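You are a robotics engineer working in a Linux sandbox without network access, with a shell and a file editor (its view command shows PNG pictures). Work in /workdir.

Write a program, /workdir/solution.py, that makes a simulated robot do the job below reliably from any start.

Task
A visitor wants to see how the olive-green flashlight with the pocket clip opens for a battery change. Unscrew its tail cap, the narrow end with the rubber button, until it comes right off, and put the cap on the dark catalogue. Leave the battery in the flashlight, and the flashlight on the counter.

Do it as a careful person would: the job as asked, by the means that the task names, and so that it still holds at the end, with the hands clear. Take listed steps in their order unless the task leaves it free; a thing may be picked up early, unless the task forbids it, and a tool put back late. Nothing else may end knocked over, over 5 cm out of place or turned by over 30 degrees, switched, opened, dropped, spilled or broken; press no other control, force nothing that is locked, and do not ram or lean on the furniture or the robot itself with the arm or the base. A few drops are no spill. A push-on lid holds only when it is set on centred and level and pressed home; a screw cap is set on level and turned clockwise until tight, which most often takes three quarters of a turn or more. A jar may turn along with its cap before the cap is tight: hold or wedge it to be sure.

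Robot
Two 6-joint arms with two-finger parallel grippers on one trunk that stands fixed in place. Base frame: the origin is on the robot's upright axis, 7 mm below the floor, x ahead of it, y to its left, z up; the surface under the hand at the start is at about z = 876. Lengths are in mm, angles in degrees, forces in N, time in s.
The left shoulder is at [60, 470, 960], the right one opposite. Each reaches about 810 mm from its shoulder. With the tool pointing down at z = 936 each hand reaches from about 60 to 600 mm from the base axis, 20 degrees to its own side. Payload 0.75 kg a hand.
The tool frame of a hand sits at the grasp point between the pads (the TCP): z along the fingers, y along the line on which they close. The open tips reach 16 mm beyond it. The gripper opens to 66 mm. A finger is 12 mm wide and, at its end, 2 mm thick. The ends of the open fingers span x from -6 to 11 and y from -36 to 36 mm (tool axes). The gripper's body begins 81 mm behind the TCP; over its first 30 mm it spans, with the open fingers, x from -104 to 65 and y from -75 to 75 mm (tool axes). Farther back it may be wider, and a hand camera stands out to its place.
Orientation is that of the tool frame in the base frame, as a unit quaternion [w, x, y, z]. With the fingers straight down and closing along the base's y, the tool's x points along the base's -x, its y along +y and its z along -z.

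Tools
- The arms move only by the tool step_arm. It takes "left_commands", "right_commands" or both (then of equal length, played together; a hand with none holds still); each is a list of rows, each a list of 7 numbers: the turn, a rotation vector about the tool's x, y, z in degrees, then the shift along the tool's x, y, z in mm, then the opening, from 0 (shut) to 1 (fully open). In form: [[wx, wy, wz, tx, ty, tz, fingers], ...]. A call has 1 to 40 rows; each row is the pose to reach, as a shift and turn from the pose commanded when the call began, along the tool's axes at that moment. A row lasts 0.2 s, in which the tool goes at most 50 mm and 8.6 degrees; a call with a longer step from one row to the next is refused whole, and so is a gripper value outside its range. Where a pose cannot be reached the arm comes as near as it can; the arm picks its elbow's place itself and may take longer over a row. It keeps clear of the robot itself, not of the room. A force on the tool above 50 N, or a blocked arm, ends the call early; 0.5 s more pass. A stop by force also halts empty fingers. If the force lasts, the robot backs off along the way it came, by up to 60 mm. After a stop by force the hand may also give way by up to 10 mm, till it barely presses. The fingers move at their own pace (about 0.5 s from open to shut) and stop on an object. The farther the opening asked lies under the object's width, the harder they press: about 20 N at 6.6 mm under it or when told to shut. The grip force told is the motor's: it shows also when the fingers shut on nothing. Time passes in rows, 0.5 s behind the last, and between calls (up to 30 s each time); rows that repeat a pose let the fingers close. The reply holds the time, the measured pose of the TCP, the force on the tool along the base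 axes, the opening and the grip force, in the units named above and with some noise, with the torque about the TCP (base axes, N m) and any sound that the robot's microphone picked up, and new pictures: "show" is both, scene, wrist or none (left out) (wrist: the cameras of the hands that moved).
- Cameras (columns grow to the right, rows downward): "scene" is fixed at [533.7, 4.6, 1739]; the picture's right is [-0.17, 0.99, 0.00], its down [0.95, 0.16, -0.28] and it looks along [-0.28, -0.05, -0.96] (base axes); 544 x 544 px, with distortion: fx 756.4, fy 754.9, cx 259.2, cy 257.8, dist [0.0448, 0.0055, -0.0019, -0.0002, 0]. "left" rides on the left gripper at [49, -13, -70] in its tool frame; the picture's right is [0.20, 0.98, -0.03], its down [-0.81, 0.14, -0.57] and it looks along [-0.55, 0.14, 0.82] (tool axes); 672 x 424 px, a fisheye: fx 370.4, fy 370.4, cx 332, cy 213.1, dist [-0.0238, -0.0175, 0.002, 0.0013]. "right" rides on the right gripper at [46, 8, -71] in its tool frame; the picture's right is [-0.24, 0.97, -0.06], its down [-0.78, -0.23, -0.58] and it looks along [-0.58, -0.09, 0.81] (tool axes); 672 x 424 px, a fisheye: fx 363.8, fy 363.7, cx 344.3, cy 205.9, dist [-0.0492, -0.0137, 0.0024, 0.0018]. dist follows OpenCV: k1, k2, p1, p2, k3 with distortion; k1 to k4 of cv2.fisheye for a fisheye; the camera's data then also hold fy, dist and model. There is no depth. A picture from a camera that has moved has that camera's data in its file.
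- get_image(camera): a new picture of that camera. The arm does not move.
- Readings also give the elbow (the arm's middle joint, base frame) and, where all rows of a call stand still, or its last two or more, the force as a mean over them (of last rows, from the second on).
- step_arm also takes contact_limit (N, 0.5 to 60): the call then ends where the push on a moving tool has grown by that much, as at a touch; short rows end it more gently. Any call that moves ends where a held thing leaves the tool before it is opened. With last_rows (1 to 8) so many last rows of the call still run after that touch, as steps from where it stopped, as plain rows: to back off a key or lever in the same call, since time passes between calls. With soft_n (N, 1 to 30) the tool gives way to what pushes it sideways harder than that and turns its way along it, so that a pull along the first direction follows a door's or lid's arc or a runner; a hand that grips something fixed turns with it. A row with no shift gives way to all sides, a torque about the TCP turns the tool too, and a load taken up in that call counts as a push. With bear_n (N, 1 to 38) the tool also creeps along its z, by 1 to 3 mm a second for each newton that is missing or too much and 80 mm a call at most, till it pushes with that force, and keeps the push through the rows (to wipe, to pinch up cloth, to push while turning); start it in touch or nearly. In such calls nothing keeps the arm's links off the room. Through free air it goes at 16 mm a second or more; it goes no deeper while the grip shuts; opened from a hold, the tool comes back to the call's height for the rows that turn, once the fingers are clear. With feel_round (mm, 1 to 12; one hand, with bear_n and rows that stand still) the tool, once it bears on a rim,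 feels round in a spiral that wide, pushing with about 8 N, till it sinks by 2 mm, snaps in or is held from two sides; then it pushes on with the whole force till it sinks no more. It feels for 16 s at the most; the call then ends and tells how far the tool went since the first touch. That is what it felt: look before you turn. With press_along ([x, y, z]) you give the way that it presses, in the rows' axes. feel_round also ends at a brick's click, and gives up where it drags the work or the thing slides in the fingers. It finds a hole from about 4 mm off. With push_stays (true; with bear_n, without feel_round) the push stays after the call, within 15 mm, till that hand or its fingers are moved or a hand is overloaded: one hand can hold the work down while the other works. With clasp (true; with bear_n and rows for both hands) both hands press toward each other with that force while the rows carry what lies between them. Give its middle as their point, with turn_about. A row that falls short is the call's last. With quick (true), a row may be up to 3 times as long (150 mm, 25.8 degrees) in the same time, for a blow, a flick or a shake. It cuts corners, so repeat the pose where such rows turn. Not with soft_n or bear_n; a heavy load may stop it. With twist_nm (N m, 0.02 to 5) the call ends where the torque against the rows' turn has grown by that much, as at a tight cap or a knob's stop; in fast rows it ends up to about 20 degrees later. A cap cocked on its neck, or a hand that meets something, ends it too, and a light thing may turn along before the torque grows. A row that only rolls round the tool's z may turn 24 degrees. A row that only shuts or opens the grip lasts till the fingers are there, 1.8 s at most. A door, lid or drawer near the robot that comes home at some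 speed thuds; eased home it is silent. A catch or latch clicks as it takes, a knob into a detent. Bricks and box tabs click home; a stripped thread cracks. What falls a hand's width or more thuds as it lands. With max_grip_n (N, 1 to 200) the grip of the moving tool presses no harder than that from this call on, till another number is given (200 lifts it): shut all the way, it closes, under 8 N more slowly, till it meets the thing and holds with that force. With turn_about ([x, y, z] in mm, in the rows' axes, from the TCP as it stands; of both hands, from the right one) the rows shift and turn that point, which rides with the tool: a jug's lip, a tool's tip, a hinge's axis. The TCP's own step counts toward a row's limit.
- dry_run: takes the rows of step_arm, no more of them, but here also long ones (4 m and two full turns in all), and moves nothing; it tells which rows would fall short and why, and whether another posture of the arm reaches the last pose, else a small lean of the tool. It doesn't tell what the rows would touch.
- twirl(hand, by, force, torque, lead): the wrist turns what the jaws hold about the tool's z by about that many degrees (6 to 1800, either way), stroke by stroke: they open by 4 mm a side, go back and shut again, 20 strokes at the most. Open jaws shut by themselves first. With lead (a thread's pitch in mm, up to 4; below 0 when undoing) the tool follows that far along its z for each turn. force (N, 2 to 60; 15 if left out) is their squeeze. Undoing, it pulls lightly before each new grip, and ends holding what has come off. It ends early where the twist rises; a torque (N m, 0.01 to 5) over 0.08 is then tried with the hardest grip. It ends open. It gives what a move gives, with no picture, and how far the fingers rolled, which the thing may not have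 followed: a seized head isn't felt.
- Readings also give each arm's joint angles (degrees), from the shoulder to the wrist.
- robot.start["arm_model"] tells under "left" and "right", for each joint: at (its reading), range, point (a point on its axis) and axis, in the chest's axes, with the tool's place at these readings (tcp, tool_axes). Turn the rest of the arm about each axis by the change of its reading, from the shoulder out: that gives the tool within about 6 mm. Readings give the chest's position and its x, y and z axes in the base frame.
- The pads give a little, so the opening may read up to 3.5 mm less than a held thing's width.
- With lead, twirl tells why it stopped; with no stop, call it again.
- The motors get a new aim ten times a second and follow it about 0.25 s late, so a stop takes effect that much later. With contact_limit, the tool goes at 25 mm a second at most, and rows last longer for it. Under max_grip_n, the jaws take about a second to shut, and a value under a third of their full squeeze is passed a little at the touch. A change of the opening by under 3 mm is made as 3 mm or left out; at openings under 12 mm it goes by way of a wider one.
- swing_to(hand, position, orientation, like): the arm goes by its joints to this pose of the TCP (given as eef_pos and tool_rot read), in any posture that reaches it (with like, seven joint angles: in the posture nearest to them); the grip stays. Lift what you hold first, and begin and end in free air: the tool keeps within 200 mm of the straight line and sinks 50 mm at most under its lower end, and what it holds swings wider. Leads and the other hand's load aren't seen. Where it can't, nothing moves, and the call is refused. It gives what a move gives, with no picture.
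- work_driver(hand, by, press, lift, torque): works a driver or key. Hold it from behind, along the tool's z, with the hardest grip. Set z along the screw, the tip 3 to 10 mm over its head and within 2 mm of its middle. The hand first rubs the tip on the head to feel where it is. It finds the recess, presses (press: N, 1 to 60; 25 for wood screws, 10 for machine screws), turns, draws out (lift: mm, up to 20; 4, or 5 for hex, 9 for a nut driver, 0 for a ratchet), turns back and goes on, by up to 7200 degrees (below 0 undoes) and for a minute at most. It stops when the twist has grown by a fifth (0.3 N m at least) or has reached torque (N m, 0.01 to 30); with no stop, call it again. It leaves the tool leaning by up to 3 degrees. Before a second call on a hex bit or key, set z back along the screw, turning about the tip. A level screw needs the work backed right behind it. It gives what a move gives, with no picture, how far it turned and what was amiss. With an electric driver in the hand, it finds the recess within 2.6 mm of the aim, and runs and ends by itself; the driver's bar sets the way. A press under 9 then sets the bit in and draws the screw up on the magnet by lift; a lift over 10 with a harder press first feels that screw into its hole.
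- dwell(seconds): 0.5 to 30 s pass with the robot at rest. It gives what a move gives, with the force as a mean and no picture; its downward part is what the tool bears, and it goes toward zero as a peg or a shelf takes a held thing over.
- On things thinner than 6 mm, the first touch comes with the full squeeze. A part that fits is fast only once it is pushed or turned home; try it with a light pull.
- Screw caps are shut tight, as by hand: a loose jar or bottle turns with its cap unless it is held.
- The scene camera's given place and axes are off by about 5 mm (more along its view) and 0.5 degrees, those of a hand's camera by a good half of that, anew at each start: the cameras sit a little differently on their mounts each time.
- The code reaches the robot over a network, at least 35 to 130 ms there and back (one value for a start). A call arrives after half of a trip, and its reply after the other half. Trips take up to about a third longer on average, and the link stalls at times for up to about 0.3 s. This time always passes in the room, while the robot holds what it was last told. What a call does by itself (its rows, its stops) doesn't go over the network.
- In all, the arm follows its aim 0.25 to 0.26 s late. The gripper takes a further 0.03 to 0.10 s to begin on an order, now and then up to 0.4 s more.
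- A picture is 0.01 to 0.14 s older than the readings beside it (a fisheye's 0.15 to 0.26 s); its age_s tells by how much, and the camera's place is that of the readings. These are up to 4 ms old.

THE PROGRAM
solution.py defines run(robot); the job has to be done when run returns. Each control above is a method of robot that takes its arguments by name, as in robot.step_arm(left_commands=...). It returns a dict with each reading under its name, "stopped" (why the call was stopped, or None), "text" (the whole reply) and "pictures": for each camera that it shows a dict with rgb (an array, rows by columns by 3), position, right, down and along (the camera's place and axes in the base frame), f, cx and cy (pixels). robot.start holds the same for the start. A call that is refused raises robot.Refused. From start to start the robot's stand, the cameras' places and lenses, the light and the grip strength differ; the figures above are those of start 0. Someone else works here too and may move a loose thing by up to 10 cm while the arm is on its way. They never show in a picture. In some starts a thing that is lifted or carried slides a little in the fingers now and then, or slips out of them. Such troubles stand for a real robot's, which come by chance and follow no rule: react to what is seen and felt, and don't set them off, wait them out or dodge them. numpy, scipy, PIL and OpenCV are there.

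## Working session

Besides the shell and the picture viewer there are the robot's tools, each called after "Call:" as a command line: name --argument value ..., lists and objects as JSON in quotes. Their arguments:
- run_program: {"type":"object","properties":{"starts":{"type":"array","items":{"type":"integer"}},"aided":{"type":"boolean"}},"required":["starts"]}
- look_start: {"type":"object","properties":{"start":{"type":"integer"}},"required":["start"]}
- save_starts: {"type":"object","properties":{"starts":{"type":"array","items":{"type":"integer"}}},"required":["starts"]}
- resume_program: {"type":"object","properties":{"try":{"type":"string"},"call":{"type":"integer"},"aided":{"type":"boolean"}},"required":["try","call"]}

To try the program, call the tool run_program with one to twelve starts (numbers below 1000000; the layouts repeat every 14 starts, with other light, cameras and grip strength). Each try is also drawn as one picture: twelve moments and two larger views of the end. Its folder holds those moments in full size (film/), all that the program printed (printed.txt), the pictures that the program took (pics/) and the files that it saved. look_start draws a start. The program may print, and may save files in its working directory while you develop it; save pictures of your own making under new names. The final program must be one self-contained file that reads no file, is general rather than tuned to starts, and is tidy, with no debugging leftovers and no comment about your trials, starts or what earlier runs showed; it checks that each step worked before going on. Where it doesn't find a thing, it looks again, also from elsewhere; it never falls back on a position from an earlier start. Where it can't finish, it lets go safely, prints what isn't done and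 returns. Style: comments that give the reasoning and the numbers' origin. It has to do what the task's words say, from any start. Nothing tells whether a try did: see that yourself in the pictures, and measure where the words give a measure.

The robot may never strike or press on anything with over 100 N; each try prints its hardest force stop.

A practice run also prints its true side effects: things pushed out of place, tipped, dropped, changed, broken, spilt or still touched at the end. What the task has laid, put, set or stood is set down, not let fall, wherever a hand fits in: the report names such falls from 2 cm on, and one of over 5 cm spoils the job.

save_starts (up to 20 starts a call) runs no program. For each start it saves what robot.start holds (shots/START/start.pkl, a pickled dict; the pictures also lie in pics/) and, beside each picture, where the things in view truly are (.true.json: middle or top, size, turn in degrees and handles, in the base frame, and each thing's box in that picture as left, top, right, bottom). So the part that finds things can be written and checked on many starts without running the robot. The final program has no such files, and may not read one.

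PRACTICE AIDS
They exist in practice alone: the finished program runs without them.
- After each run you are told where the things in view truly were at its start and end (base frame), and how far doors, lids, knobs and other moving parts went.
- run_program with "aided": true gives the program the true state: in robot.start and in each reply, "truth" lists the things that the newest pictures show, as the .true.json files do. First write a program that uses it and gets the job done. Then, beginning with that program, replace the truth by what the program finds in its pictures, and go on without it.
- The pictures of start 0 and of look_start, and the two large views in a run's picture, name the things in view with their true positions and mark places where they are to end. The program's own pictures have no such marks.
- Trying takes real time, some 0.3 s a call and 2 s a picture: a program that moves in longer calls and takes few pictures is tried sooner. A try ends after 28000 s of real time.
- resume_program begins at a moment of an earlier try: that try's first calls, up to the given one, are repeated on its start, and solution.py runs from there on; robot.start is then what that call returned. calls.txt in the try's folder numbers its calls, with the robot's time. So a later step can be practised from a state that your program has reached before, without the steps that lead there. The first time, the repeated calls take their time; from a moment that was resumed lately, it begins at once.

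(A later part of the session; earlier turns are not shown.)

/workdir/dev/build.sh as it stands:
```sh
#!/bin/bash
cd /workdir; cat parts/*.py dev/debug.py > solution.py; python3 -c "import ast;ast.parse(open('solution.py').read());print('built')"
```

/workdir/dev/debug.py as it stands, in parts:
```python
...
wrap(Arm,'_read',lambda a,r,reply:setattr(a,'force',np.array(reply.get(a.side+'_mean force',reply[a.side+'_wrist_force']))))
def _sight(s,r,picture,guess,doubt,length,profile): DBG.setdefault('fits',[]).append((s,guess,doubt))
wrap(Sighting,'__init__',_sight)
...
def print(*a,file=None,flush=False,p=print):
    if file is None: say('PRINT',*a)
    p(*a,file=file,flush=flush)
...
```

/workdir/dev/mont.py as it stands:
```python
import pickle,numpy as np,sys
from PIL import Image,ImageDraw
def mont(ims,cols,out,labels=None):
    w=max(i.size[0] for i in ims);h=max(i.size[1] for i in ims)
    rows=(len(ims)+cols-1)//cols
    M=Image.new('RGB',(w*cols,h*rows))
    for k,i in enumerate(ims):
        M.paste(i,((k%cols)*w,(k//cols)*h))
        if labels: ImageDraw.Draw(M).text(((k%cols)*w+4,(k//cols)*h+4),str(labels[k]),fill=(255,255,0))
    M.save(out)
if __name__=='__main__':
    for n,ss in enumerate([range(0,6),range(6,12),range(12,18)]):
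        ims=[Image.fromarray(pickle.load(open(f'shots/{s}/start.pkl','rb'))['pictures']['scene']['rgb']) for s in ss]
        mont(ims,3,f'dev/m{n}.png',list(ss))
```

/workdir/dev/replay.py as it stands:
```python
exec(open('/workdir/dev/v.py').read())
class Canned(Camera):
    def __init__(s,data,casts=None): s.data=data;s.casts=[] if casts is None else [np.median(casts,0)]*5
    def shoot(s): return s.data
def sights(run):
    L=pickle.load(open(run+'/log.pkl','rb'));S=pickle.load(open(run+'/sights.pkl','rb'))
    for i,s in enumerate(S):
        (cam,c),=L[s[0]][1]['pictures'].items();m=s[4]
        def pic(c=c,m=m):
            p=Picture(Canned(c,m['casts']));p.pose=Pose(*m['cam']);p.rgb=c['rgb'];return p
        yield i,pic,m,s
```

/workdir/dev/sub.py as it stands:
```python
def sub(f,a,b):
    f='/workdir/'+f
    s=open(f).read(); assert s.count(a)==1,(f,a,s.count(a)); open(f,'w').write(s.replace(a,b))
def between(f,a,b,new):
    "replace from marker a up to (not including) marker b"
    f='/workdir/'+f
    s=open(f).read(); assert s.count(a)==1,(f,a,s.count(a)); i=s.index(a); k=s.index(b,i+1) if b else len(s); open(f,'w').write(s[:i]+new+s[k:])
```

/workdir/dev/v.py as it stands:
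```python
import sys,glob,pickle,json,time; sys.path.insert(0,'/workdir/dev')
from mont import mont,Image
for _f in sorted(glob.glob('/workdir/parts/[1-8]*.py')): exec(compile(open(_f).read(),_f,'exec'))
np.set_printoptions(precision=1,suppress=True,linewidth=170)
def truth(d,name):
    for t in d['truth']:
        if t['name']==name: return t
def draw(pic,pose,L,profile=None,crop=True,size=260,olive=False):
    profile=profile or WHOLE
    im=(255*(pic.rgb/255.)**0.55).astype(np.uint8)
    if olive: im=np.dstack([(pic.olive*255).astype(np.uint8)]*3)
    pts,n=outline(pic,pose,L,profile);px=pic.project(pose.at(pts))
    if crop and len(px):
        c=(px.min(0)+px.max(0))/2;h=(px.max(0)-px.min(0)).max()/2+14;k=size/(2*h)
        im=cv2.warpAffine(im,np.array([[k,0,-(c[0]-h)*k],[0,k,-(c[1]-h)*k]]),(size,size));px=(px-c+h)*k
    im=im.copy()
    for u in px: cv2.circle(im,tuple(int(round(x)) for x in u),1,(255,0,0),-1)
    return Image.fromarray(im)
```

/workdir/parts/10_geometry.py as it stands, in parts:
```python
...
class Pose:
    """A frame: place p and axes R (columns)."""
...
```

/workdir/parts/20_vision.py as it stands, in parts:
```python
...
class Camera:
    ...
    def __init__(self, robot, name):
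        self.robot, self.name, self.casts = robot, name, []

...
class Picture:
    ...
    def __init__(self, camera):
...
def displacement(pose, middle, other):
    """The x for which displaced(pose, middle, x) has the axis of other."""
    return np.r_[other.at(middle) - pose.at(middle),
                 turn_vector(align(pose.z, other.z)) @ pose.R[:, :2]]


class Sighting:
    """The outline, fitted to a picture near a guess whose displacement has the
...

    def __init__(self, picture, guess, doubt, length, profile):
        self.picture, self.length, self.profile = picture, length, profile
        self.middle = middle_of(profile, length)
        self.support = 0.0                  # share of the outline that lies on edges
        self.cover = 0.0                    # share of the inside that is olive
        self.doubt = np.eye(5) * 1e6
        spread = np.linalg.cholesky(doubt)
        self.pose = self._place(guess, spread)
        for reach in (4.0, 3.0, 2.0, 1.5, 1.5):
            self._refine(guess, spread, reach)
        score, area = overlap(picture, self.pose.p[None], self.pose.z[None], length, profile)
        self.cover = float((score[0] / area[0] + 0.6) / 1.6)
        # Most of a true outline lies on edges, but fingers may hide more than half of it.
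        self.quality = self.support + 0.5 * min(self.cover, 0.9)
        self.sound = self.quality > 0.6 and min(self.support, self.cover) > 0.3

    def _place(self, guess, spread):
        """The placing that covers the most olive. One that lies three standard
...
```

Call:
run_program --starts '[35,18,16,32,29,38,31]' --aided true

```text
start 35: the program ran to its end; ended at 317 s after 159 calls; force stops 0; side effects: none; picture: runs/030_start35/film.png
truly, at the start (base frame, mm): slim clip flashlight middle [520.0, 31.0, 914.0], turned 13.0 degrees; finch flashlight tail switch middle [520.0, 31.0, 993.0], slid to -0.0 (shut 0.0, open 2.0); tail cap middle [520.0, 31.0, 980.0], turned 13.0 degrees; finch flashlight pocket clip middle [523.0, 18.0, 941.0], turned to -0.0 degrees (shut 0.0, open 6.0); bound catalogue middle [483.0, -140.0, 865.0], turned -88.0 degrees; lid middle [662.0, 50.0, 1056.0], turned 71.0 degrees; water bottle middle [662.0, 50.0, 960.0], turned 71.0 degrees
truly, at the end (base frame, mm): slim clip flashlight middle [521.0, 31.0, 914.0], turned 0.0 degrees
truly, parts that move: finch flashlight tail switch slides from 0 (shut) to 2 (open) mm: -0 at the start, -0 to -0 on the way, -0 at the end; finch flashlight pocket clip turns from 0 (shut) to 6 (open) degrees: -0 at the start, -0 to -0 on the way, -0 at the end; wren flashlight tail switch slides from 0 (shut) to 2 (open) mm: -0 at the start, -0 to -0 on the way, -0 at the end; tester contact arm turns from 0 (shut) to 100 (open) degrees: -0 at the start, -0 to -0 on the way, -0 at the end
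Done.

start 18: the program ran to its end; ended at 304 s after 147 calls; force stops 0; side effects: finch/cap tipped; finch/cap was dropped, not set down; picture: runs/030_start18/film.png
truly, at the start (base frame, mm): slim clip flashlight middle [421.0, 761.0, 1055.0], turned 60.0 degrees
truly, at the end (base frame, mm): slim clip flashlight middle [418.0, 762.0, 1055.0], turned 75.0 degrees; lid middle [271.0, 856.0, 1218.0], turned -69.0 degrees; battery middle [417.0, 762.0, 1096.0], turned 77.0 degrees; finch flashlight pocket clip middle [432.0, 759.0, 1086.0], turned to -0.0 degrees (shut 0.0, open 6.0); water bottle middle [271.0, 856.0, 1108.0], turned -69.0 degrees; tail cap middle [558.0, 591.0, 1016.0], turned 128.0 degrees; bound catalogue middle [537.0, 605.0, 998.0], turned -43.0 degrees
truly, parts that move: finch flashlight tail switch slides from 0 (shut) to 3 (open) mm: -0 at the start, -0 to -0 on the way, -0 at the end; finch flashlight pocket clip turns from 0 (shut) to 6 (open) degrees: -0 at the start, -0 to -0 on the way, -0 at the end; wren flashlight tail switch slides from 0 (shut) to 3 (open) mm: -0 at the start, -0 to -0 on the way, -0 at the end; flashlights drawer slides from 0 (shut) to 407 (open) mm: 0 at the start, 0 to 0 on the way, 0 at the end
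Mishap: the left hand has lost what it held.
Done.

start 16: the program ran to its end; ended at 289 s after 169 calls; force stops 0; side effects: finch was pushed out of place; finch/cap is still touched; picture: runs/030_start16/film.png
truly, at the start (base frame, mm): slim clip flashlight middle [118.0, 836.0, 1024.0], turned 82.0 degrees; lid middle [-37.0, 815.0, 1182.0], turned 130.0 degrees; finch flashlight tail switch middle [118.0, 836.0, 1112.0], slid to -0.0 (shut 0.0, open 3.0); tail cap middle [118.0, 836.0, 1097.0], turned 82.0 degrees; water bottle middle [-37.0, 815.0, 1075.0], turned 130.0 degrees; finch flashlight pocket clip middle [132.0, 834.0, 1054.0], turned to -0.0 degrees (shut 0.0, open 6.0); bound catalogue middle [286.0, 776.0, 969.0], turned -6.0 degrees; spec card middle [140.0, 1088.0, 1002.0], turned -4.0 degrees; spec card middle [-40.0, 1107.0, 1002.0], turned -5.0 degrees; slim fluted flashlight middle [139.0, 1156.0, 1063.0], turned -4.0 degrees
truly, at the end (base frame, mm): slim clip flashlight middle [216.0, 153.0, 1160.0], turned -43.0 degrees; tail cap middle [247.0, 125.0, 1099.0], turned -48.0 degrees; finch flashlight tail switch middle [254.0, 120.0, 1087.0], slid to -0.0 (shut 0.0, open 3.0); finch flashlight pocket clip middle [239.0, 152.0, 1135.0], turned to -0.0 degrees (shut 0.0, open 6.0)
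truly, parts that move: finch flashlight tail switch slides from 0 (shut) to 3 (open) mm: -0 at the start, -0 to -0 on the way, -0 at the end; finch flashlight pocket clip turns from 0 (shut) to 6 (open) degrees: -0 at the start, -0 to -0 on the way, -0 at the end; wren flashlight tail switch slides from 0 (shut) to 3 (open) mm: -0 at the start, -0 to -0 on the way, -0 at the end; stoat flashlight tail switch slides from 0 (shut) to 3 (open) mm: -0 at the start, -0 to -0 on the way, -0 at the end; flashlights drawer slides from 0 (shut) to 396 (open) mm: 0 at the start, 0 to 0 on the way, 0 at the end
Mishap: the left hand has lost what it held.
Mishap: the left arm stopped (stopped in row 5 (left hand): the held thing left the tool; the commanded pose is now the measured one).
Mishap: no clear way for the left arm.
Mishap: no clear way for the left arm.
Mishap: no clear way for the left arm.
Mishap: no clear way for the left arm.
Mishap: the flashlight is not where it was.
Mishap: the flashlight is not where it was.
Mishap: the flashlight is not where it was.
Mishap: the flashlight is not where it was.
Mishap: the flashlight is not where it was.
Not done: the cap is still on; the cap is not on the catalogue; the flashlight does not stand in its place; a hand found no safe place to let go.

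start 32: the program ran to its end; ended at 337 s after 184 calls; force stops 0; side effects: none; picture: runs/030_start32/film.png
truly, at the start (base frame, mm): slim clip flashlight middle [421.0, 761.0, 1055.0], turned 60.0 degrees; finch flashlight tail switch middle [421.0, 761.0, 1146.0], slid to -0.0 (shut 0.0, open 3.0); tail cap middle [421.0, 761.0, 1131.0], turned 60.0 degrees; bound catalogue middle [537.0, 605.0, 998.0], turned -43.0 degrees; finch flashlight pocket clip middle [433.0, 753.0, 1086.0], turned to -0.0 degrees (shut 0.0, open 6.0)
truly, at the end (base frame, mm): slim clip flashlight middle [420.0, 760.0, 1055.0], turned 0.0 degrees; lid middle [271.0, 856.0, 1218.0], turned -69.0 degrees; battery middle [419.0, 760.0, 1096.0], turned 0.0 degrees; finch flashlight pocket clip middle [420.0, 746.0, 1086.0], turned to -0.0 degrees (shut 0.0, open 6.0); finch flashlight tail switch middle [512.0, 585.0, 1031.0], slid to -0.0 (shut 0.0, open 3.0); water bottle middle [271.0, 856.0, 1108.0], turned -69.0 degrees; tail cap middle [512.0, 585.0, 1016.0], turned 80.0 degrees
truly, parts that move: finch flashlight tail switch slides from 0 (shut) to 3 (open) mm: -0 at the start, -0 to -0 on the way, -0 at the end; finch flashlight pocket clip turns from 0 (shut) to 6 (open) degrees: -0 at the start, -0 to -0 on the way, -0 at the end; wren flashlight tail switch slides from 0 (shut) to 3 (open) mm: -0 at the start, -0 to -0 on the way, -0 at the end; flashlights drawer slides from 0 (shut) to 407 (open) mm: 0 at the start, 0 to 0 on the way, 0 at the end
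Mishap: the flashlight is not where it was.
Mishap: the flashlight is not where it was.
Mishap: the flashlight is not where it was.
Done.

start 29: the program ran to its end; ended at 346 s after 178 calls; force stops 0; side effects: none; picture: runs/030_start29/film.png
truly, at the start (base frame, mm): slim clip flashlight middle [578.0, 30.0, 921.0], turned 9.0 degrees; finch flashlight tail switch middle [578.0, 30.0, 1000.0], slid to -0.0 (shut 0.0, open 2.0); tail cap middle [578.0, 30.0, 987.0], turned 9.0 degrees; finch flashlight pocket clip middle [580.0, 17.0, 948.0], turned to -0.0 degrees (shut 0.0, open 6.0); bound catalogue middle [536.0, -143.0, 871.0], turned -87.0 degrees; lid middle [586.0, -335.0, 1063.0], turned -152.0 degrees; water bottle middle [586.0, -335.0, 967.0], turned -152.0 degrees
truly, at the end (base frame, mm): slim clip flashlight middle [568.0, 22.0, 921.0], turned 7.0 degrees; lid middle [586.0, -335.0, 1063.0], turned -152.0 degrees
truly, parts that move: finch flashlight tail switch slides from 0 (shut) to 2 (open) mm: -0 at the start, -0 to -0 on the way, -0 at the end; finch flashlight pocket clip turns from 0 (shut) to 6 (open) degrees: -0 at the start, -0 to -0 on the way, -0 at the end; wren flashlight tail switch slides from 0 (shut) to 2 (open) mm: -0 at the start, -0 to -0 on the way, -0 at the end; tester contact arm turns from 0 (shut) to 100 (open) degrees: -0 at the start, -0 to -0 on the way, -0 at the end; vole flashlight tail switch slides from 0 (shut) to 2 (open) mm: -0 at the start, -0 to -0 on the way, -0 at the end
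Done.

start 38: the program ran to its end; ended at 346 s after 173 calls; force stops 0; side effects: none; picture: runs/030_start38/film.png
truly, at the start (base frame, mm): slim clip flashlight middle [498.0, 46.0, 925.0], turned -8.0 degrees; finch flashlight tail switch middle [498.0, 46.0, 1003.0], slid to -0.0 (shut 0.0, open 2.0); tail cap middle [498.0, 46.0, 990.0], turned -8.0 degrees; finch flashlight pocket clip middle [497.0, 34.0, 951.0], turned to -0.0 degrees (shut 0.0, open 6.0); bound catalogue middle [469.0, -130.0, 876.0], turned -86.0 degrees; lid middle [654.0, 127.0, 1065.0], turned 115.0 degrees; water bottle middle [654.0, 127.0, 970.0], turned 115.0 degrees; lid middle [655.0, -311.0, 1065.0], turned 60.0 degrees
truly, at the end (base frame, mm): slim clip flashlight middle [500.0, 47.0, 925.0], turned -9.0 degrees
truly, parts that move: finch flashlight tail switch slides from 0 (shut) to 2 (open) mm: -0 at the start, -0 to -0 on the way, -0 at the end; finch flashlight pocket clip turns from 0 (shut) to 6 (open) degrees: -0 at the start, -0 to -0 on the way, -0 at the end; wren flashlight tail switch slides from 0 (shut) to 2 (open) mm: -0 at the start, -0 to -0 on the way, -0 at the end; tester contact arm turns from 0 (shut) to 100 (open) degrees: -0 at the start, -0 to -0 on the way, -0 at the end; trail flashlight tail switch slides from 0 (shut) to 2 (open) mm: -0 at the start, -0 to -0 on the way, -0 at the end; stoat flashlight tail switch slides from 0 (shut) to 2 (open) mm: -0 at the start, -0 to -0 on the way, -0 at the end
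Mishap: no clear way for the left arm.
Done.

start 31: the program ran to its end; ended at 349 s after 180 calls; force stops 0; side effects: none; picture: runs/030_start31/film.png
truly, at the start (base frame, mm): slim clip flashlight middle [598.0, 116.0, 1050.0], turned -8.0 degrees; finch flashlight tail switch middle [598.0, 116.0, 1139.0], slid to -0.0 (shut 0.0, open 3.0); tail cap middle [598.0, 116.0, 1124.0], turned -8.0 degrees; lid middle [620.0, 293.0, 1212.0], turned 159.0 degrees; finch flashlight pocket clip middle [596.0, 102.0, 1080.0], turned to -0.0 degrees (shut 0.0, open 6.0); water bottle middle [620.0, 293.0, 1102.0], turned 159.0 degrees; battery tester middle [663.0, -611.0, 1038.0], turned -50.0 degrees; tester contact arm middle [704.0, -577.0, 1131.0], turned to -0.0 degrees (shut 0.0, open 100.0); bound catalogue middle [530.0, -80.0, 993.0], turned -97.0 degrees
truly, at the end (base frame, mm): slim clip flashlight middle [581.0, 130.0, 1050.0], turned -5.0 degrees; lid middle [620.0, 293.0, 1212.0], turned 159.0 degrees; water bottle middle [620.0, 293.0, 1102.0], turned 159.0 degrees
truly, parts that move: finch flashlight tail switch slides from 0 (shut) to 3 (open) mm: -0 at the start, -0 to -0 on the way, -0 at the end; finch flashlight pocket clip turns from 0 (shut) to 6 (open) degrees: -0 at the start, -0 to -0 on the way, -0 at the end; tester contact arm turns from 0 (shut) to 100 (open) degrees: -0 at the start, -0 to -0 on the way, -0 at the end; wren flashlight tail switch slides from 0 (shut) to 3 (open) mm: -0 at the start, -0 to -0 on the way, -0 at the end; vole flashlight tail switch slides from 0 (shut) to 3 (open) mm: -0 at the start, -0 to -0 on the way, -0 at the end; stoat flashlight tail switch slides from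 0 (shut) to 3 (open) mm: -0 at the start, -0 to -0 on the way, -0 at the end
Mishap: the left hand has lost what it held.
Done.
```

```bash
cd /workdir && cat parts/*.py > solution.py; sed -n '1,/ PASS_ON/p' runs/030_start32/dbg.txt | cut -c1-170 | head -70; echo; grep -n -B14 -A14 'PRINT Mis' runs/030_start38/dbg.txt | cut -c1-170
```

```text
[0 0s] event ('spin', 70)
[2 2s] SURVEY
[21 31s] CONFIRM
[21 31s]   trace scene 0 [533 587] 1.11
[21 31s]  landing l [518 579 1063] cost 1.5 lean 0
[21 31s]  grip l cost 0.3 lean 15 az 150
[21 31s]  landing r [501 516 1061] cost 1996.9 lean 24
[21 31s]  grip r cost 3414.8 lean 70 az 165
[22 37s]  go l [344 605 1305] q [-13 -19 70 -20 91 146]
[23 37s]   see#0 l fla ok0 0.76/0.73 inn [3 7 -11 -1 2] L 135.4 tilt 0 err [-14 -19 35] 0
[23 37s]   notice flashlight True [407 742 1104] [0 0 1]
[23 37s] FETCH
[23 37s] SEARCH
[24 40s]  go l [398 645 1229] q [-12 -8 75 -31 88 150]
[25 40s]   see#1 l fla ok0 0.77/0.79 inn [13 5 -14 0 1] L 137.6 tilt 1 err [0 -12 23] 0
[25 40s]   notice flashlight True [421 749 1093] [0 0 1]
[25 40s]  landing l [518 579 1050] cost 1.4 lean 0
[25 40s]  grip l cost 0.2 lean 15 az 128
[25 40s]  landing r [473 530 1048] cost 1966.8 lean 24
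[25 40s]  grip r cost 3529.2 lean 70 az 165
[25 40s]  grip l cost 0.2 lean 15 az 128
[26 43s]   fingers l 66 -> 66.1 F [-0.2 0.7 6.1]
[27 48s]  go l [411 736 1186] q [-37 13 49 -1 103 0]
[28 48s]   see#2 l fla ok0 0.68/0.79 inn [-7 4 -5 0 0] L 140.4 tilt 0 err [-3 -10 18] 0
[30 51s]   settle l [0.3 -0.4 -0.1] q [-38 11 52 0 101 -1]
[32 54s]   see#3 l fla ok0 0.86/0.77 inn [3 1 0 -1 0] L 144.6 tilt 1 err [1 -2 7] 0
[34 58s]   see#4 l fla ok0 0.83/0.79 inn [0 2 1 0 0] L 145.6 tilt 1 err [5 0 3] 0
[36 61s]   see#5 l fla ok0 0.76/0.78 inn [-1 0 1 0 0] L 145.7 tilt 0 err [6 -1 4] 0
[37 64s]   settle l [-0.1 -2.8 -0.7] q [-39 12 62 0 91 0]
[38 64s]   see#6 l fla ok0 0.77/0.76 inn [0 0 -2 0 0] L 146.5 tilt 0 err [6 -1 3] 0
[39 66s]   settle l [-0.1 -0.6 -0.3] q [-38 12 67 -1 86 -1]
[40 68s]   fingers l 0 -> 23.2 F [-1.1 -0.9 4.8]
[42 70s]   see#7 l fla ok0 0.73/0.87 inn [2 2 -1 0 0] L 147.2 tilt 1 err [8 -1 0] 1
[42 70s]   trace left 0 [548 613] 0.94
[42 70s] PASS_ON

26-[32 59s]   see#3 r fla ok0 0.78/0.72 inn [-1 -1 3 0 0] L 131.4 tilt 0 err [8 0 -6] 0
27-[34 64s]   see#4 r fla ok0 0.81/0.82 inn [0 -1 -1 0 0] L 131.4 tilt 0 err [7 0 -5] 0
28-[36 67s]   see#5 r fla ok0 0.80/0.72 inn [0 0 1 0 -1] L 131.2 tilt 0 err [7 0 -5] 0
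29-[41 75s]   settle r [0.7 1 -0.8] q [42 41 53 31 50 -45]
30-[42 75s]   see#6 r fla ok0 0.92/0.66 inn [0 0 2 -1 0] L 131.1 tilt 0 err [7 0 -5] 0
31-[46 82s]   settle r [1 -0.2 1] q [43 46 47 29 50 -43]
32-[47 83s]   fingers r 0 -> 19.5 F [-18.9 -17.3 0]
33-[49 87s]   see#7 r fla ok0 0.61/0.61 inn [0 -3 -4 0 0] L 131.0 tilt 1 err [5 -1 -5] 1
34-[49 87s]   trace right 0 [480 -133] 1.07
35-[49 87s] PASS_ON
36-[49 87s]  meeting [380 -66 997] tilt 22 lean 84
37-[50 90s] ** DROP [501.4 45.2 1000.4] [0.2 0.7 -0.7]
38-[52 93s]  go r [501 45 1006] q [43 47 38 27 59 -40]
39-[53 93s]   see#8 r fla NO0 0.13/0.29 inn [-1 -1 0 0 -1] L 131.0 tilt 0 err [7 -1 34] 1
40:[53 93s] PRINT Mishap: no clear way for the left arm.
41-[53 93s] RECOVER
42-[54 95s]   fingers l 66 -> 65.9 F [-2.1 7.4 -18.4]
43-[55 96s]   fingers r 0 -> 20.5 F [23 21 3.8]
44-[55 96s] PASS_ON
45-[55 96s]  meeting [380 -66 997] tilt 22 lean 84
46-[56 101s]  go r [353 -99 1092] q [36 -3 108 66 45 -99]
47-[57 101s]   see#9 r fla ok2 0.67/0.64 inn [7 13 -34 4 0] L 131.0 tilt 26 err [5 3 -2] 22
48-[58 109s]  go l [425 21 1033] q [34 39 54 59 83 -90]
49-[60 112s]   see#10 l fla ok0 0.81/0.90 inn [-1 -3 11 -3 0] L 131.1 tilt 25 err [5 3 0] 21
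50-[62 118s]   see#11 l fla ok0 0.54/0.76 inn [-6 -2 8 -2 0] L 130.6 tilt 23 err [2 3 2] 21
51-[64 121s]   see#12 l fla ok0 0.64/0.77 inn [0 0 0 1 -1] L 130.6 tilt 23 err [3 3 2] 21
52-[68 127s]   settle l [-0.6 0.1 0.3] q [38 39 58 62 77 -94]
53-[69 127s]   see#13 l fla ok0 0.55/0.69 inn [1 0 2 1 0] L 130.4 tilt 23 err [3 3 2] 21
54-[70 130s]   settle l [0.9 -1.6 0.7] q [41 42 56 63 74 -94]
```

```bash
cd /workdir && sed -n '/ PASS_ON/,$p' runs/030_start32/dbg.txt | grep -v creep | cut -c1-150 | head -75
```

```text
[42 70s] PASS_ON
[42 70s]  meeting [309 95 1110] tilt 35 lean 85
[43 78s]  go l [275 151 1197] q [48 -22 99 18 56 -43]
[44 78s]   see#8 l fla ok0 0.58/0.68 inn [0 -2 0 0 0] L 147.4 tilt 36 err [5 1 -3] 36
[45 85s]  go r [319 31 1193] q [51 23 47 37 76 -59]
[47 89s]   see#9 r fla ok0 0.57/0.64 inn [-4 -7 19 1 2] L 148.0 tilt 36 err [4 -1 -1] 36
[49 94s]   see#10 r fla ok0 0.67/0.78 inn [-2 -5 -5 -1 -2] L 148.5 tilt 36 err [4 -3 -3] 36
[51 98s]   see#11 r fla ok0 0.52/0.55 inn [0 -2 2 0 0] L 148.6 tilt 36 err [3 -4 -3] 36
[53 102s]   settle r [-0.7 -0.3 -2.4] q [54 24 50 36 71 -58]
[54 102s]   see#12 r fla ok0 0.41/0.47 inn [2 -1 2 -1 -1] L 147.1 tilt 36 err [4 -1 -2] 36
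[56 105s]   settle r [0.2 2 -0.6] q [56 29 45 35 69 -57]
[57 105s]   see#13 r fla ok0 0.40/0.45 inn [0 0 1 -1 0] L 146.8 tilt 36 err [4 0 -3] 36
[58 108s]   settle r [-2 -1 -0.1] q [58 32 43 35 67 -57]
[59 109s]   fingers r 0 -> 31.2 F [-13.5 -22.2 -7.5]
[61 112s]   fingers l 44 -> 44.1 F [0.2 -1.5 2.6]
[63 116s]   fingers l 66 -> 66.1 F [2.9 -0.1 4.9]
[64 116s]   see#14 l fla ok0 0.64/0.60 inn [0 2 1 0 0] L 147.0 tilt 35 err [4 0 -2] 36
[64 116s] UNSCREW
[65 122s]  go l [244 202 1283] q [54 -17 70 3 91 -145]
[67 129s]   see#15 l fla ok0 0.90/0.72 inn [1 -1 2 0 0] L 147.3 tilt 36 err [5 -1 -2] 36
[69 133s]   see#16 l fla ok0 0.71/0.57 inn [0 -1 0 0 0] L 147.3 tilt 36 err [5 -1 -2] 36
[71 138s]   see#17 l fla ok0 0.88/0.77 inn [0 0 0 0 0] L 147.4 tilt 36 err [5 -1 -2] 37
[72 140s]   settle l [-0.2 -0.8 0.4] q [55 -16 77 3 84 -144]
[73 140s]   see#18 l fla ok0 0.85/0.76 inn [0 -1 0 0 0] L 147.4 tilt 36 err [5 -1 -2] 37
[75 143s]   settle l [-0.1 -0.3 -0.6] q [55 -15 81 3 79 -145]
[76 145s]   fingers l 0 -> 25.5 F [5.8 -6.5 5]
[81 159s]   fingers l 44 -> 44.1 F [1.4 0.1 -2.8]
[83 167s]   see#19 l fla ok0 0.73/0.76 inn [0 0 -1 0 0] L 147.4 tilt 36 err [4 -1 -1] 37
[86 171s]   settle l [0.9 -0.8 0.8] q [55 -16 81 3 79 -144]
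[87 173s]   fingers l 0 -> 25.5 F [5.2 -10.3 10.2]
[92 188s]   fingers l 44 -> 44.5 F [1.8 0.7 -2.7]
[94 196s]   see#20 l fla ok0 0.78/0.73 inn [-1 1 0 0 0] L 147.4 tilt 36 err [4 -1 -1] 37
[96 199s]   settle l [0.7 0.9 0.5] q [55 -17 83 3 78 -144]
[97 200s]   fingers l 0 -> 25.1 F [4.5 -6 7.6]
[99 210s]  landing l [536 605 1023] cost 1.4 lean 0
[102 214s]   see#21 l fla ok0 0.77/0.77 inn [0 0 -1 1 0] L 147.5 tilt 37 err [4 -1 -2] 37
[102 214s] LAY_CAP
[102 214s]  landing l [537 605 1023] cost 1.4 lean 0
[103 220s]  go l [548 554 1148] q [-1 4 78 -24 64 116]
[104 220s]   trace left 11 [506 554] 0.51
[104 220s]   trace left 0 [538 606] 0.95
[104 220s]   see#22 l cap ok0 0.64/0.49 inn [0 1 0 0 0] L 147.4 tilt 41 err [8 -3 -3] 42
[104 220s]  landing l [521 587 1023] cost 1.2 lean 0
[105 224s]  go l [522 587 1062] q [-14 25 55 0 100 59]
[106 224s]   see#23 l cap ok0 0.82/0.63 inn [0 0 1 0 0] L 147.5 tilt 0 err [8 -2 -3] 1
[106 224s]   cover_round True 32 [520.3 586.5 1003.2]
[106 224s] SET_DOWN
[108 227s]   settle l [0.5 0.2 -0.1] q [-14 24 58 0 97 59]
[118 238s]   fingers l 44 -> 44.1 F [4 0.6 0.4]
[120 242s]   fingers l 66 -> 66.1 F [-14 -3.9 -9.5]
[121 242s]   see#24 l cap ok0 0.99/0.74 inn [0 0 0 1 -1] L 147.5 tilt 1 err [8 -2 -2] 0
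[121 242s] TAKE_BACK
[121 242s]  grip l cost 0.2 lean 10 az 128
[122 248s]  go l [245 200 1253] q [49 -27 91 11 70 -29]
[124 250s]   see#25 l fla NO0 0.30/0.52 inn [-1 0 8 1 0] L 147.5 tilt 37 err [4 -1 -1] 38
[124 250s] PRINT Mishap: the flashlight is not where it was.
[124 250s] RECOVER
[125 251s]   fingers l 66 -> 66.1 F [7.6 -5.9 12]
[126 252s]   fingers r 0 -> 30.8 F [-4.3 -7 -0.1]
[126 252s] TAKE_BACK
[126 252s]  grip l cost 0.2 lean 10 az 128
[127 254s]  go l [249 197 1249] q [49 -27 91 11 70 -29]
[129 255s]   see#26 l fla NO0 0.25/0.42 inn [-1 1 8 2 0] L 147.5 tilt 37 err [4 -1 -1] 38
[129 255s] PRINT Mishap: the flashlight is not where it was.
[129 255s] RECOVER
[130 257s]   fingers l 66 -> 66.1 F [-3.3 3.2 -6.2]
[131 258s]   fingers r 0 -> 30.8 F [-4.6 -6.8 0.1]
[133 260s]   fingers l 66 -> 66.1 F [-0.7 -2.4 -5.2]
[135 263s]   fingers l 66 -> 66.1 F [0 -4.6 -7]
[135 263s] TAKE_BACK
[135 263s]  grip l cost 0.2 lean 10 az 128
[136 266s]  go l [248 197 1249] q [49 -27 91 11 70 -29]
[138 267s]   see#27 l fla NO0 0.29/0.50 inn [1 -1 7 0 -2] L 147.5 tilt 37 err [4 -1 -1] 38
[138 267s] PRINT Mishap: the flashlight is not where it was.
[138 267s] RECOVER
```

```bash
cd /workdir && sed -n '/ PASS_ON/,$p' runs/030_start32/dbg.txt | grep -v creep | cut -c1-150 | tail -n +76 | grep see; cat dev/sights.py; python3 dev/sights.py runs/030_start32 21 25 26 27 28 29 30 31
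```

```text
[147 278s]   see#28 l fla ok2 0.37/0.71 inn [4 -5 -17 15 -13] L 147.5 tilt 56 err [8 -7 -14] 38
[150 282s]   see#29 l fla ok2 0.67/0.80 inn [-3 5 14 -12 11] L 147.2 tilt 41 err [5 1 -5] 38
[157 292s]   see#30 r fla ok0 0.52/0.45 inn [0 0 0 0 0] L 147.2 tilt 41 err [4 1 -5] 38
[158 292s]   see#31 l fla ok0 0.52/0.67 inn [0 -1 2 -1 2] L 147.1 tilt 40 err [4 0 -4] 38
[161 305s]   see#32 l fla ok0 0.70/0.81 inn [1 0 -2 1 2] L 147.2 tilt 0 err [7 -1 0] 3
[179 327s]   see#33 l fla ok0 0.77/0.82 inn [0 2 -1 -1 1] L 147.2 tilt 1 err [8 -2 0] 0
[181 330s]   see#34 l fla ok0 0.79/0.86 inn [0 0 -1 0 0] L 147.1 tilt 0 err [9 -1 0] 0
[183 333s]   see#35 l cap ok0 0.87/0.73 inn [1 -5 1 0 1] L 147.2 tilt 1 err [9 -3 0] 0
import sys; sys.path.insert(0,'dev')
from mont import *
import cv2
L=pickle.load(open(sys.argv[1]+'/log.pkl','rb'));S=pickle.load(open(sys.argv[1]+'/sights.pkl','rb'))
sel=[int(x) for x in sys.argv[2:]] or range(len(S))
ims=[];lab=[];size=200 if len(sel)>12 else 330
for i in sel:
    k,px,ok,sup=S[i][:4];(cam,c),=L[k][1]['pictures'].items()
    im=(255*(c['rgb']/255.)**0.55).astype(np.uint8)
    if not len(px): px=np.array([[0,0],[671,423.]])
    m=(px.min(0)+px.max(0))/2;h=(px.max(0)-px.min(0)).max()/2+25;z=size/(2*h)
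    im=cv2.warpAffine(im,np.array([[z,0,-(m[0]-h)*z],[0,z,-(m[1]-h)*z]]),(size,size))
    for u in (px-m+h)*z: cv2.circle(im,tuple(int(round(x)) for x in u),1 if size>200 else 0,(255,0,0),-1)
    ims.append(Image.fromarray(im));lab.append(f'{i} p{k} {cam[0]} {ok} {sup:.2f}')
mont(ims,7 if len(sel)>12 else min(4,len(ims)),'dev/m0.png',lab)
```

View /workdir/dev/m0.png

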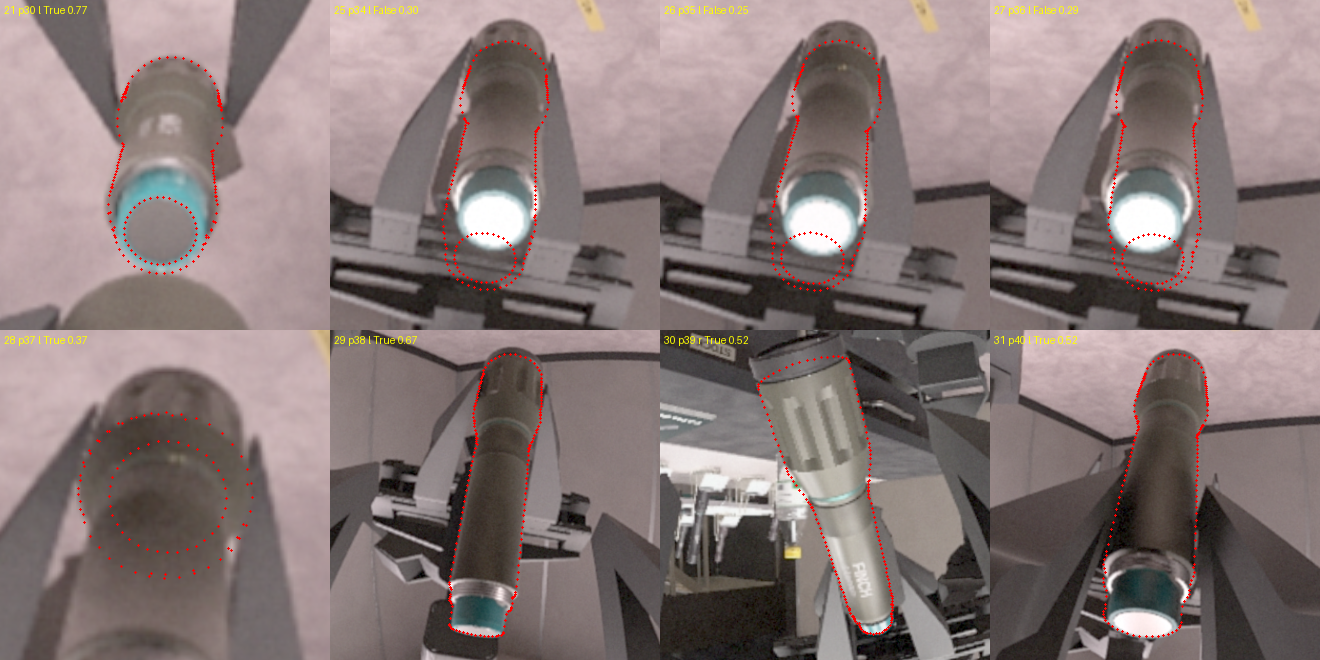

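```bash
cd /workdir && grep -E ' ok[12] | NO[012] ' runs/02[4-8]*/dbg.txt runs/030*/dbg.txt | sed 's/runs\///;s/\/dbg.txt:\[[0-9]* [0-9]*s\]//;s/start//' | awk '/ok[12]/' | cut -c1-120; cat > /tmp/ed.py <<'EOF'
exec(open('/workdir/dev/sub.py').read())
V='parts/20_vision.py'
sub(V,'def __init__(self, picture, guess, doubt, length, profile):','def __init__(self, picture, guess, doubt, length, profile, by_colour=True):')
sub(V,'self.pose = self._place(guess, spread)\n','self.pose = self._place(guess, spread) if by_colour else guess\n')
sub('dev/debug.py','def _sight(s,r,picture,guess,doubt,length,profile):','def _sight(s,r,picture,guess,doubt,*a,**k):')
EOF
python3 /tmp/ed.py; cat > dev/t_edge.py <<'EOF'
exec(open('/workdir/dev/replay.py').read())
n=0
for run in sys.argv[1:]:
    for i,pic,m,s in sights(run):
        if s[3]>0.55: continue
        p=pic();g=Pose(*m['guess']);pr=globals()[m['profile']];n+=1
        a=Sighting(p,g,m['doubt'],m['length'],pr);b=Sighting(p,g,m['doubt'],m['length'],pr,False)
        if b.sound and (b.quality>a.quality+0.04 or not a.sound):
            print(run[5:],i,'ok' if s[2] else 'NO',f'{s[3]:.2f} | {a.support:.2f}/{a.cover:.2f}',displacement(g,a.middle,a.pose).round(),f'edge {b.support:.2f}/{b.cover:.2f}',displacement(g,a.middle,b.pose).round(),flush=True)
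print(n)
EOF
OMP_NUM_THREADS=1 timeout 560 python3 dev/t_edge.py runs/030* runs/02[4-7]*
```

```text
024_3   see#5 l fla ok1 0.77/0.61 inn [1 1 -1 2 8] L 146.7 tilt 3 err [-5 3 -11] 0
024_3   see#28 l fla ok1 0.42/0.60 inn [-1 0 -14 0 1] L 148.5 tilt 1 err [-5 0 -19] 1
024_3   see#30 l fla ok2 0.81/0.82 inn [-1 0 15 -1 1] L 148.5 tilt 1 err [-4 -1 -12] 0
024_5   see#19 r cap ok1 0.80/0.70 inn [3 0 -2 9 5] L 149.7 tilt 30 err [-1 -5 -5] 31
025_1004   see#8 l fla ok1 0.61/0.67 inn [7 -6 3 1 -1] L 132.5 tilt 21 err [3 4 0] 20
025_1006   see#9 l fla ok1 0.61/0.64 inn [-1 -4 2 2 -4] L 136.0 tilt 26 err [4 2 1] 23
025_1007   see#9 l fla ok1 0.52/0.64 inn [1 -1 -6 -1 -2] L 129.3 tilt 22 err [7 -1 1] 22
025_1008   see#9 l fla ok1 0.51/0.63 inn [2 4 -5 1 -1] L 133.8 tilt 21 err [5 -1 0] 21
025_1009   see#8 l fla ok1 0.70/0.77 inn [-10 5 -18 5 -4] L 132.4 tilt 22 err [6 -7 -3] 20
025_1012   see#6 l fla ok1 0.43/0.61 inn [0 -1 -20 3 -4] L 147.9 tilt 5 err [5 1 13] 0
025_1012   see#7 l fla ok1 0.84/0.72 inn [2 -6 -9 -4 6] L 147.8 tilt 37 err [1 -1 3] 36
025_1012   see#8 r fla ok1 0.58/0.71 inn [-4 -1 5 -1 -5] L 147.5 tilt 37 err [-2 -4 6] 35
025_1012   see#26 l fla ok1 0.79/0.80 inn [0 2 -11 2 -1] L 147.2 tilt 2 err [7 -2 5] 3
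026_2002   see#19 r cap ok1 0.88/0.98 inn [0 0 -7 -17 -2] L 128.1 tilt 27 err [1 0 2] 30
026_2003   see#6 r fla ok1 0.56/0.69 inn [2 8 2 4 -2] L 131.3 tilt 1 err [-2 7 -7] 1
026_2003   see#7 r fla ok1 0.52/0.72 inn [-1 5 2 4 -2] L 131.8 tilt 22 err [-2 8 -3] 23
026_2003   see#8 l fla ok2 0.39/0.45 inn [-9 -16 18 -7 4] L 130.8 tilt 21 err [-2 5 0] 23
026_2003   see#9 l fla ok2 0.40/0.43 inn [-3 -11 0 2 -1] L 130.6 tilt 22 err [0 2 1] 23
026_2003   see#24 l fla ok1 0.63/0.42 inn [0 -2 -5 2 -2] L 130.7 tilt 25 err [1 -2 -4] 23
026_2003   see#25 r fla ok1 0.54/0.70 inn [-3 10 7 -1 1] L 130.9 tilt 24 err [1 1 -1] 23
026_2004   see#8 r fla ok1 0.71/0.61 inn [-7 -1 6 -2 -2] L 142.2 tilt 33 err [5 3 8] 32
026_2004   see#10 r fla ok1 0.59/0.47 inn [1 0 -2 0 -3] L 142.7 tilt 34 err [5 3 11] 32
026_2008   see#23 l fla ok1 0.59/0.67 inn [3 -3 -6 -1 1] L 144.3 tilt 37 err [-4 -1 4] 37
026_2015   see#24 l fla ok1 0.65/0.54 inn [2 -5 1 1 -6] L 131.8 tilt 28 err [7 4 0] 25
027_16   see#23 l fla ok1 0.51/0.60 inn [3 -5 0 3 -1] L 142.7 tilt 35 err [3 3 8] 32
027_16   see#26 l fla ok1 0.63/0.72 inn [-1 -8 -1 -4 1] L 142.7 tilt 4 err [11 -1 5] 5
028_14   see#9 l fla ok2 0.89/0.95 inn [12 22 -62 -1 2] L 131.4 tilt 20 err [18 -14 8] 21
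028_14   see#27 l fla ok1 0.65/0.49 inn [2 0 0 1 -7] L 130.8 tilt 27 err [9 -12 9] 27
028_15   see#7 r fla ok2 0.70/0.69 inn [-1 3 -37 5 -1] L 133.9 tilt 6 err [6 -1 -3] 4
028_15   see#14 l fla ok1 0.69/0.82 inn [-8 -17 -7 0 -1] L 132.8 tilt 20 err [0 -6 -5] 20
028_15   see#33 r fla ok1 0.82/0.75 inn [1 2 0 -2 1] L 132.2 tilt 1 err [3 -8 -4] 1
028_18   see#32 l cap ok1 0.48/0.93 inn [0 -3 2 7 -1] L 150.6 tilt 90
028_18   see#33 l cap ok2 0.32/0.85 inn [-2 -7 5 -9 -1] L 150.7 tilt 90
028_18   see#36 l cap ok1 0.37/0.90 inn [0 1 -1 2 1] L 150.8 tilt 91
028_18   see#39 l cap ok1 0.44/0.94 inn [3 2 -1 -5 0] L 150.8 tilt 91
028_18   see#45 l cap ok1 0.31/0.84 inn [-2 -6 1 3 0] L 150.5 tilt 91
028_18   see#52 l cap ok1 0.35/0.96 inn [0 -1 3 -4 1] L 150.6 tilt 91
028_18   see#55 l cap ok1 0.33/0.93 inn [-2 -2 1 -5 0] L 150.7 tilt 91
028_18   see#56 l cap ok1 0.44/0.94 inn [1 2 2 0 0] L 150.7 tilt 91
028_35   see#10 r fla ok1 0.74/0.72 inn [1 -2 0 -1 9] L 137.0 tilt 15 err [-16 15 -6] 17
028_35   see#12 l fla ok1 0.42/0.59 inn [-1 -8 0 -2 -4] L 136.4 tilt 16 err [-1 -1 -6] 17
028_35   see#14 r fla ok1 0.70/0.73 inn [-1 1 1 0 3] L 136.4 tilt 18 err [-1 0 -2] 19
028_35   see#15 l fla ok1 0.77/0.74 inn [3 -8 7 -1 -2] L 136.3 tilt 19 err [1 -1 0] 19
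028_35   see#16 l fla ok1 0.53/0.70 inn [-1 -4 -4 -2 -3] L 136.2 tilt 19 err [4 -2 1] 19
030_16   see#9 l fla ok1 0.34/0.67 inn [2 2 0 7 1] L 147.7 tilt 81 err [7 41 -9] 92
030_16   see#14 r fla ok1 0.34/0.69 inn [-25 -4 -5 1 10] L 147.3 tilt 32 err [22 -11 -36] 151
030_16   see#22 l fla ok1 0.42/0.61 inn [-1 -3 0 -6 1] L 146.8 tilt 26 err [25 -9 -38] 150
030_16   see#23 l fla ok1 0.37/0.76 inn [0 -3 -6 -3 0] L 146.7 tilt 24 err [25 -10 -40] 150
030_29   see#3 r fla ok1 0.78/0.80 inn [-1 3 9 0 0] L 131.9 tilt 0 err [15 -11 2] 0
030_31   see#11 r fla ok1 0.71/0.60 inn [2 -6 -2 0 0] L 145.6 tilt 36 err [-2 4 3] 36
030_31   see#21 l fla ok1 0.58/0.69 inn [1 7 -3 0 1] L 146.9 tilt 37 err [-5 0 2] 38
030_32   see#28 l fla ok2 0.37/0.71 inn [4 -5 -17 15 -13] L 147.5 tilt 56 err [8 -7 -14] 38
030_32   see#29 l fla ok2 0.67/0.80 inn [-3 5 14 -12 11] L 147.2 tilt 41 err [5 1 -5] 38
030_38   see#9 r fla ok2 0.67/0.64 inn [7 13 -34 4 0] L 131.0 tilt 26 err [5 3 -2] 22
030_start32 25 NO 0.30 | 0.30/0.52 [-1.  0.  8.  1. -0.] edge 0.49/0.41 [ 0.  1. -2.  1. -1.]
030_start32 26 NO 0.25 | 0.25/0.42 [-1.  1.  8.  2. -0.] edge 0.45/0.38 [ 1.  0. -2.  1. -0.]
030_start32 27 NO 0.29 | 0.29/0.50 [ 1. -1.  7.  0. -2.] edge 0.53/0.37 [ 1.  0. -2.  1. -0.]
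030_start32 28 ok 0.37 | 0.31/0.40 [ 0.  1.  5. -1.  0.] edge 0.51/0.40 [ 1. -1. -3.  0.  0.]
030_start35 10 ok 0.49 | 0.49/0.64 [-1. -2.  2.  0.  0.] edge 0.55/0.63 [-1. -3. -0.  1. -2.]
025_start1008 27 ok 0.54 | 0.54/0.83 [ 0.  2.  2. -1.  0.] edge 0.63/0.77 [-0. -1.  2. -0. -1.]
025_start1011 18 ok 0.51 | 0.51/0.70 [ 1.  1.  0.  0. -0.] edge 0.58/0.67 [ 3.  1. -3.  0.  0.]
026_start2002 11 ok 0.53 | 0.53/0.75 [-1. -1. -1.  0. -2.] edge 0.57/0.77 [-1. -2.  0. -1. -1.]
026_start2003 8 ok 0.39 | 0.24/0.32 [-3.  0. 14. -1. -0.] edge 0.51/0.44 [ -5. -14.   7.  -1.  -1.]
026_start2008 22 ok 0.38 | 0.38/0.55 [-0.  1.  2. -0.  1.] edge 0.47/0.60 [ 1.  2. -1.  0.  0.]
027_start19 9 ok 0.54 | 0.54/0.70 [ 1.  4.  2. -1. -0.] edge 0.59/0.70 [ 1.  4.  2. -1. -0.]
027_start28 24 ok 0.41 | 0.41/0.65 [ 1.  1. -2.  2. -2.] edge 0.49/0.63 [ 0.  0.  0.  3. -3.]
183
```

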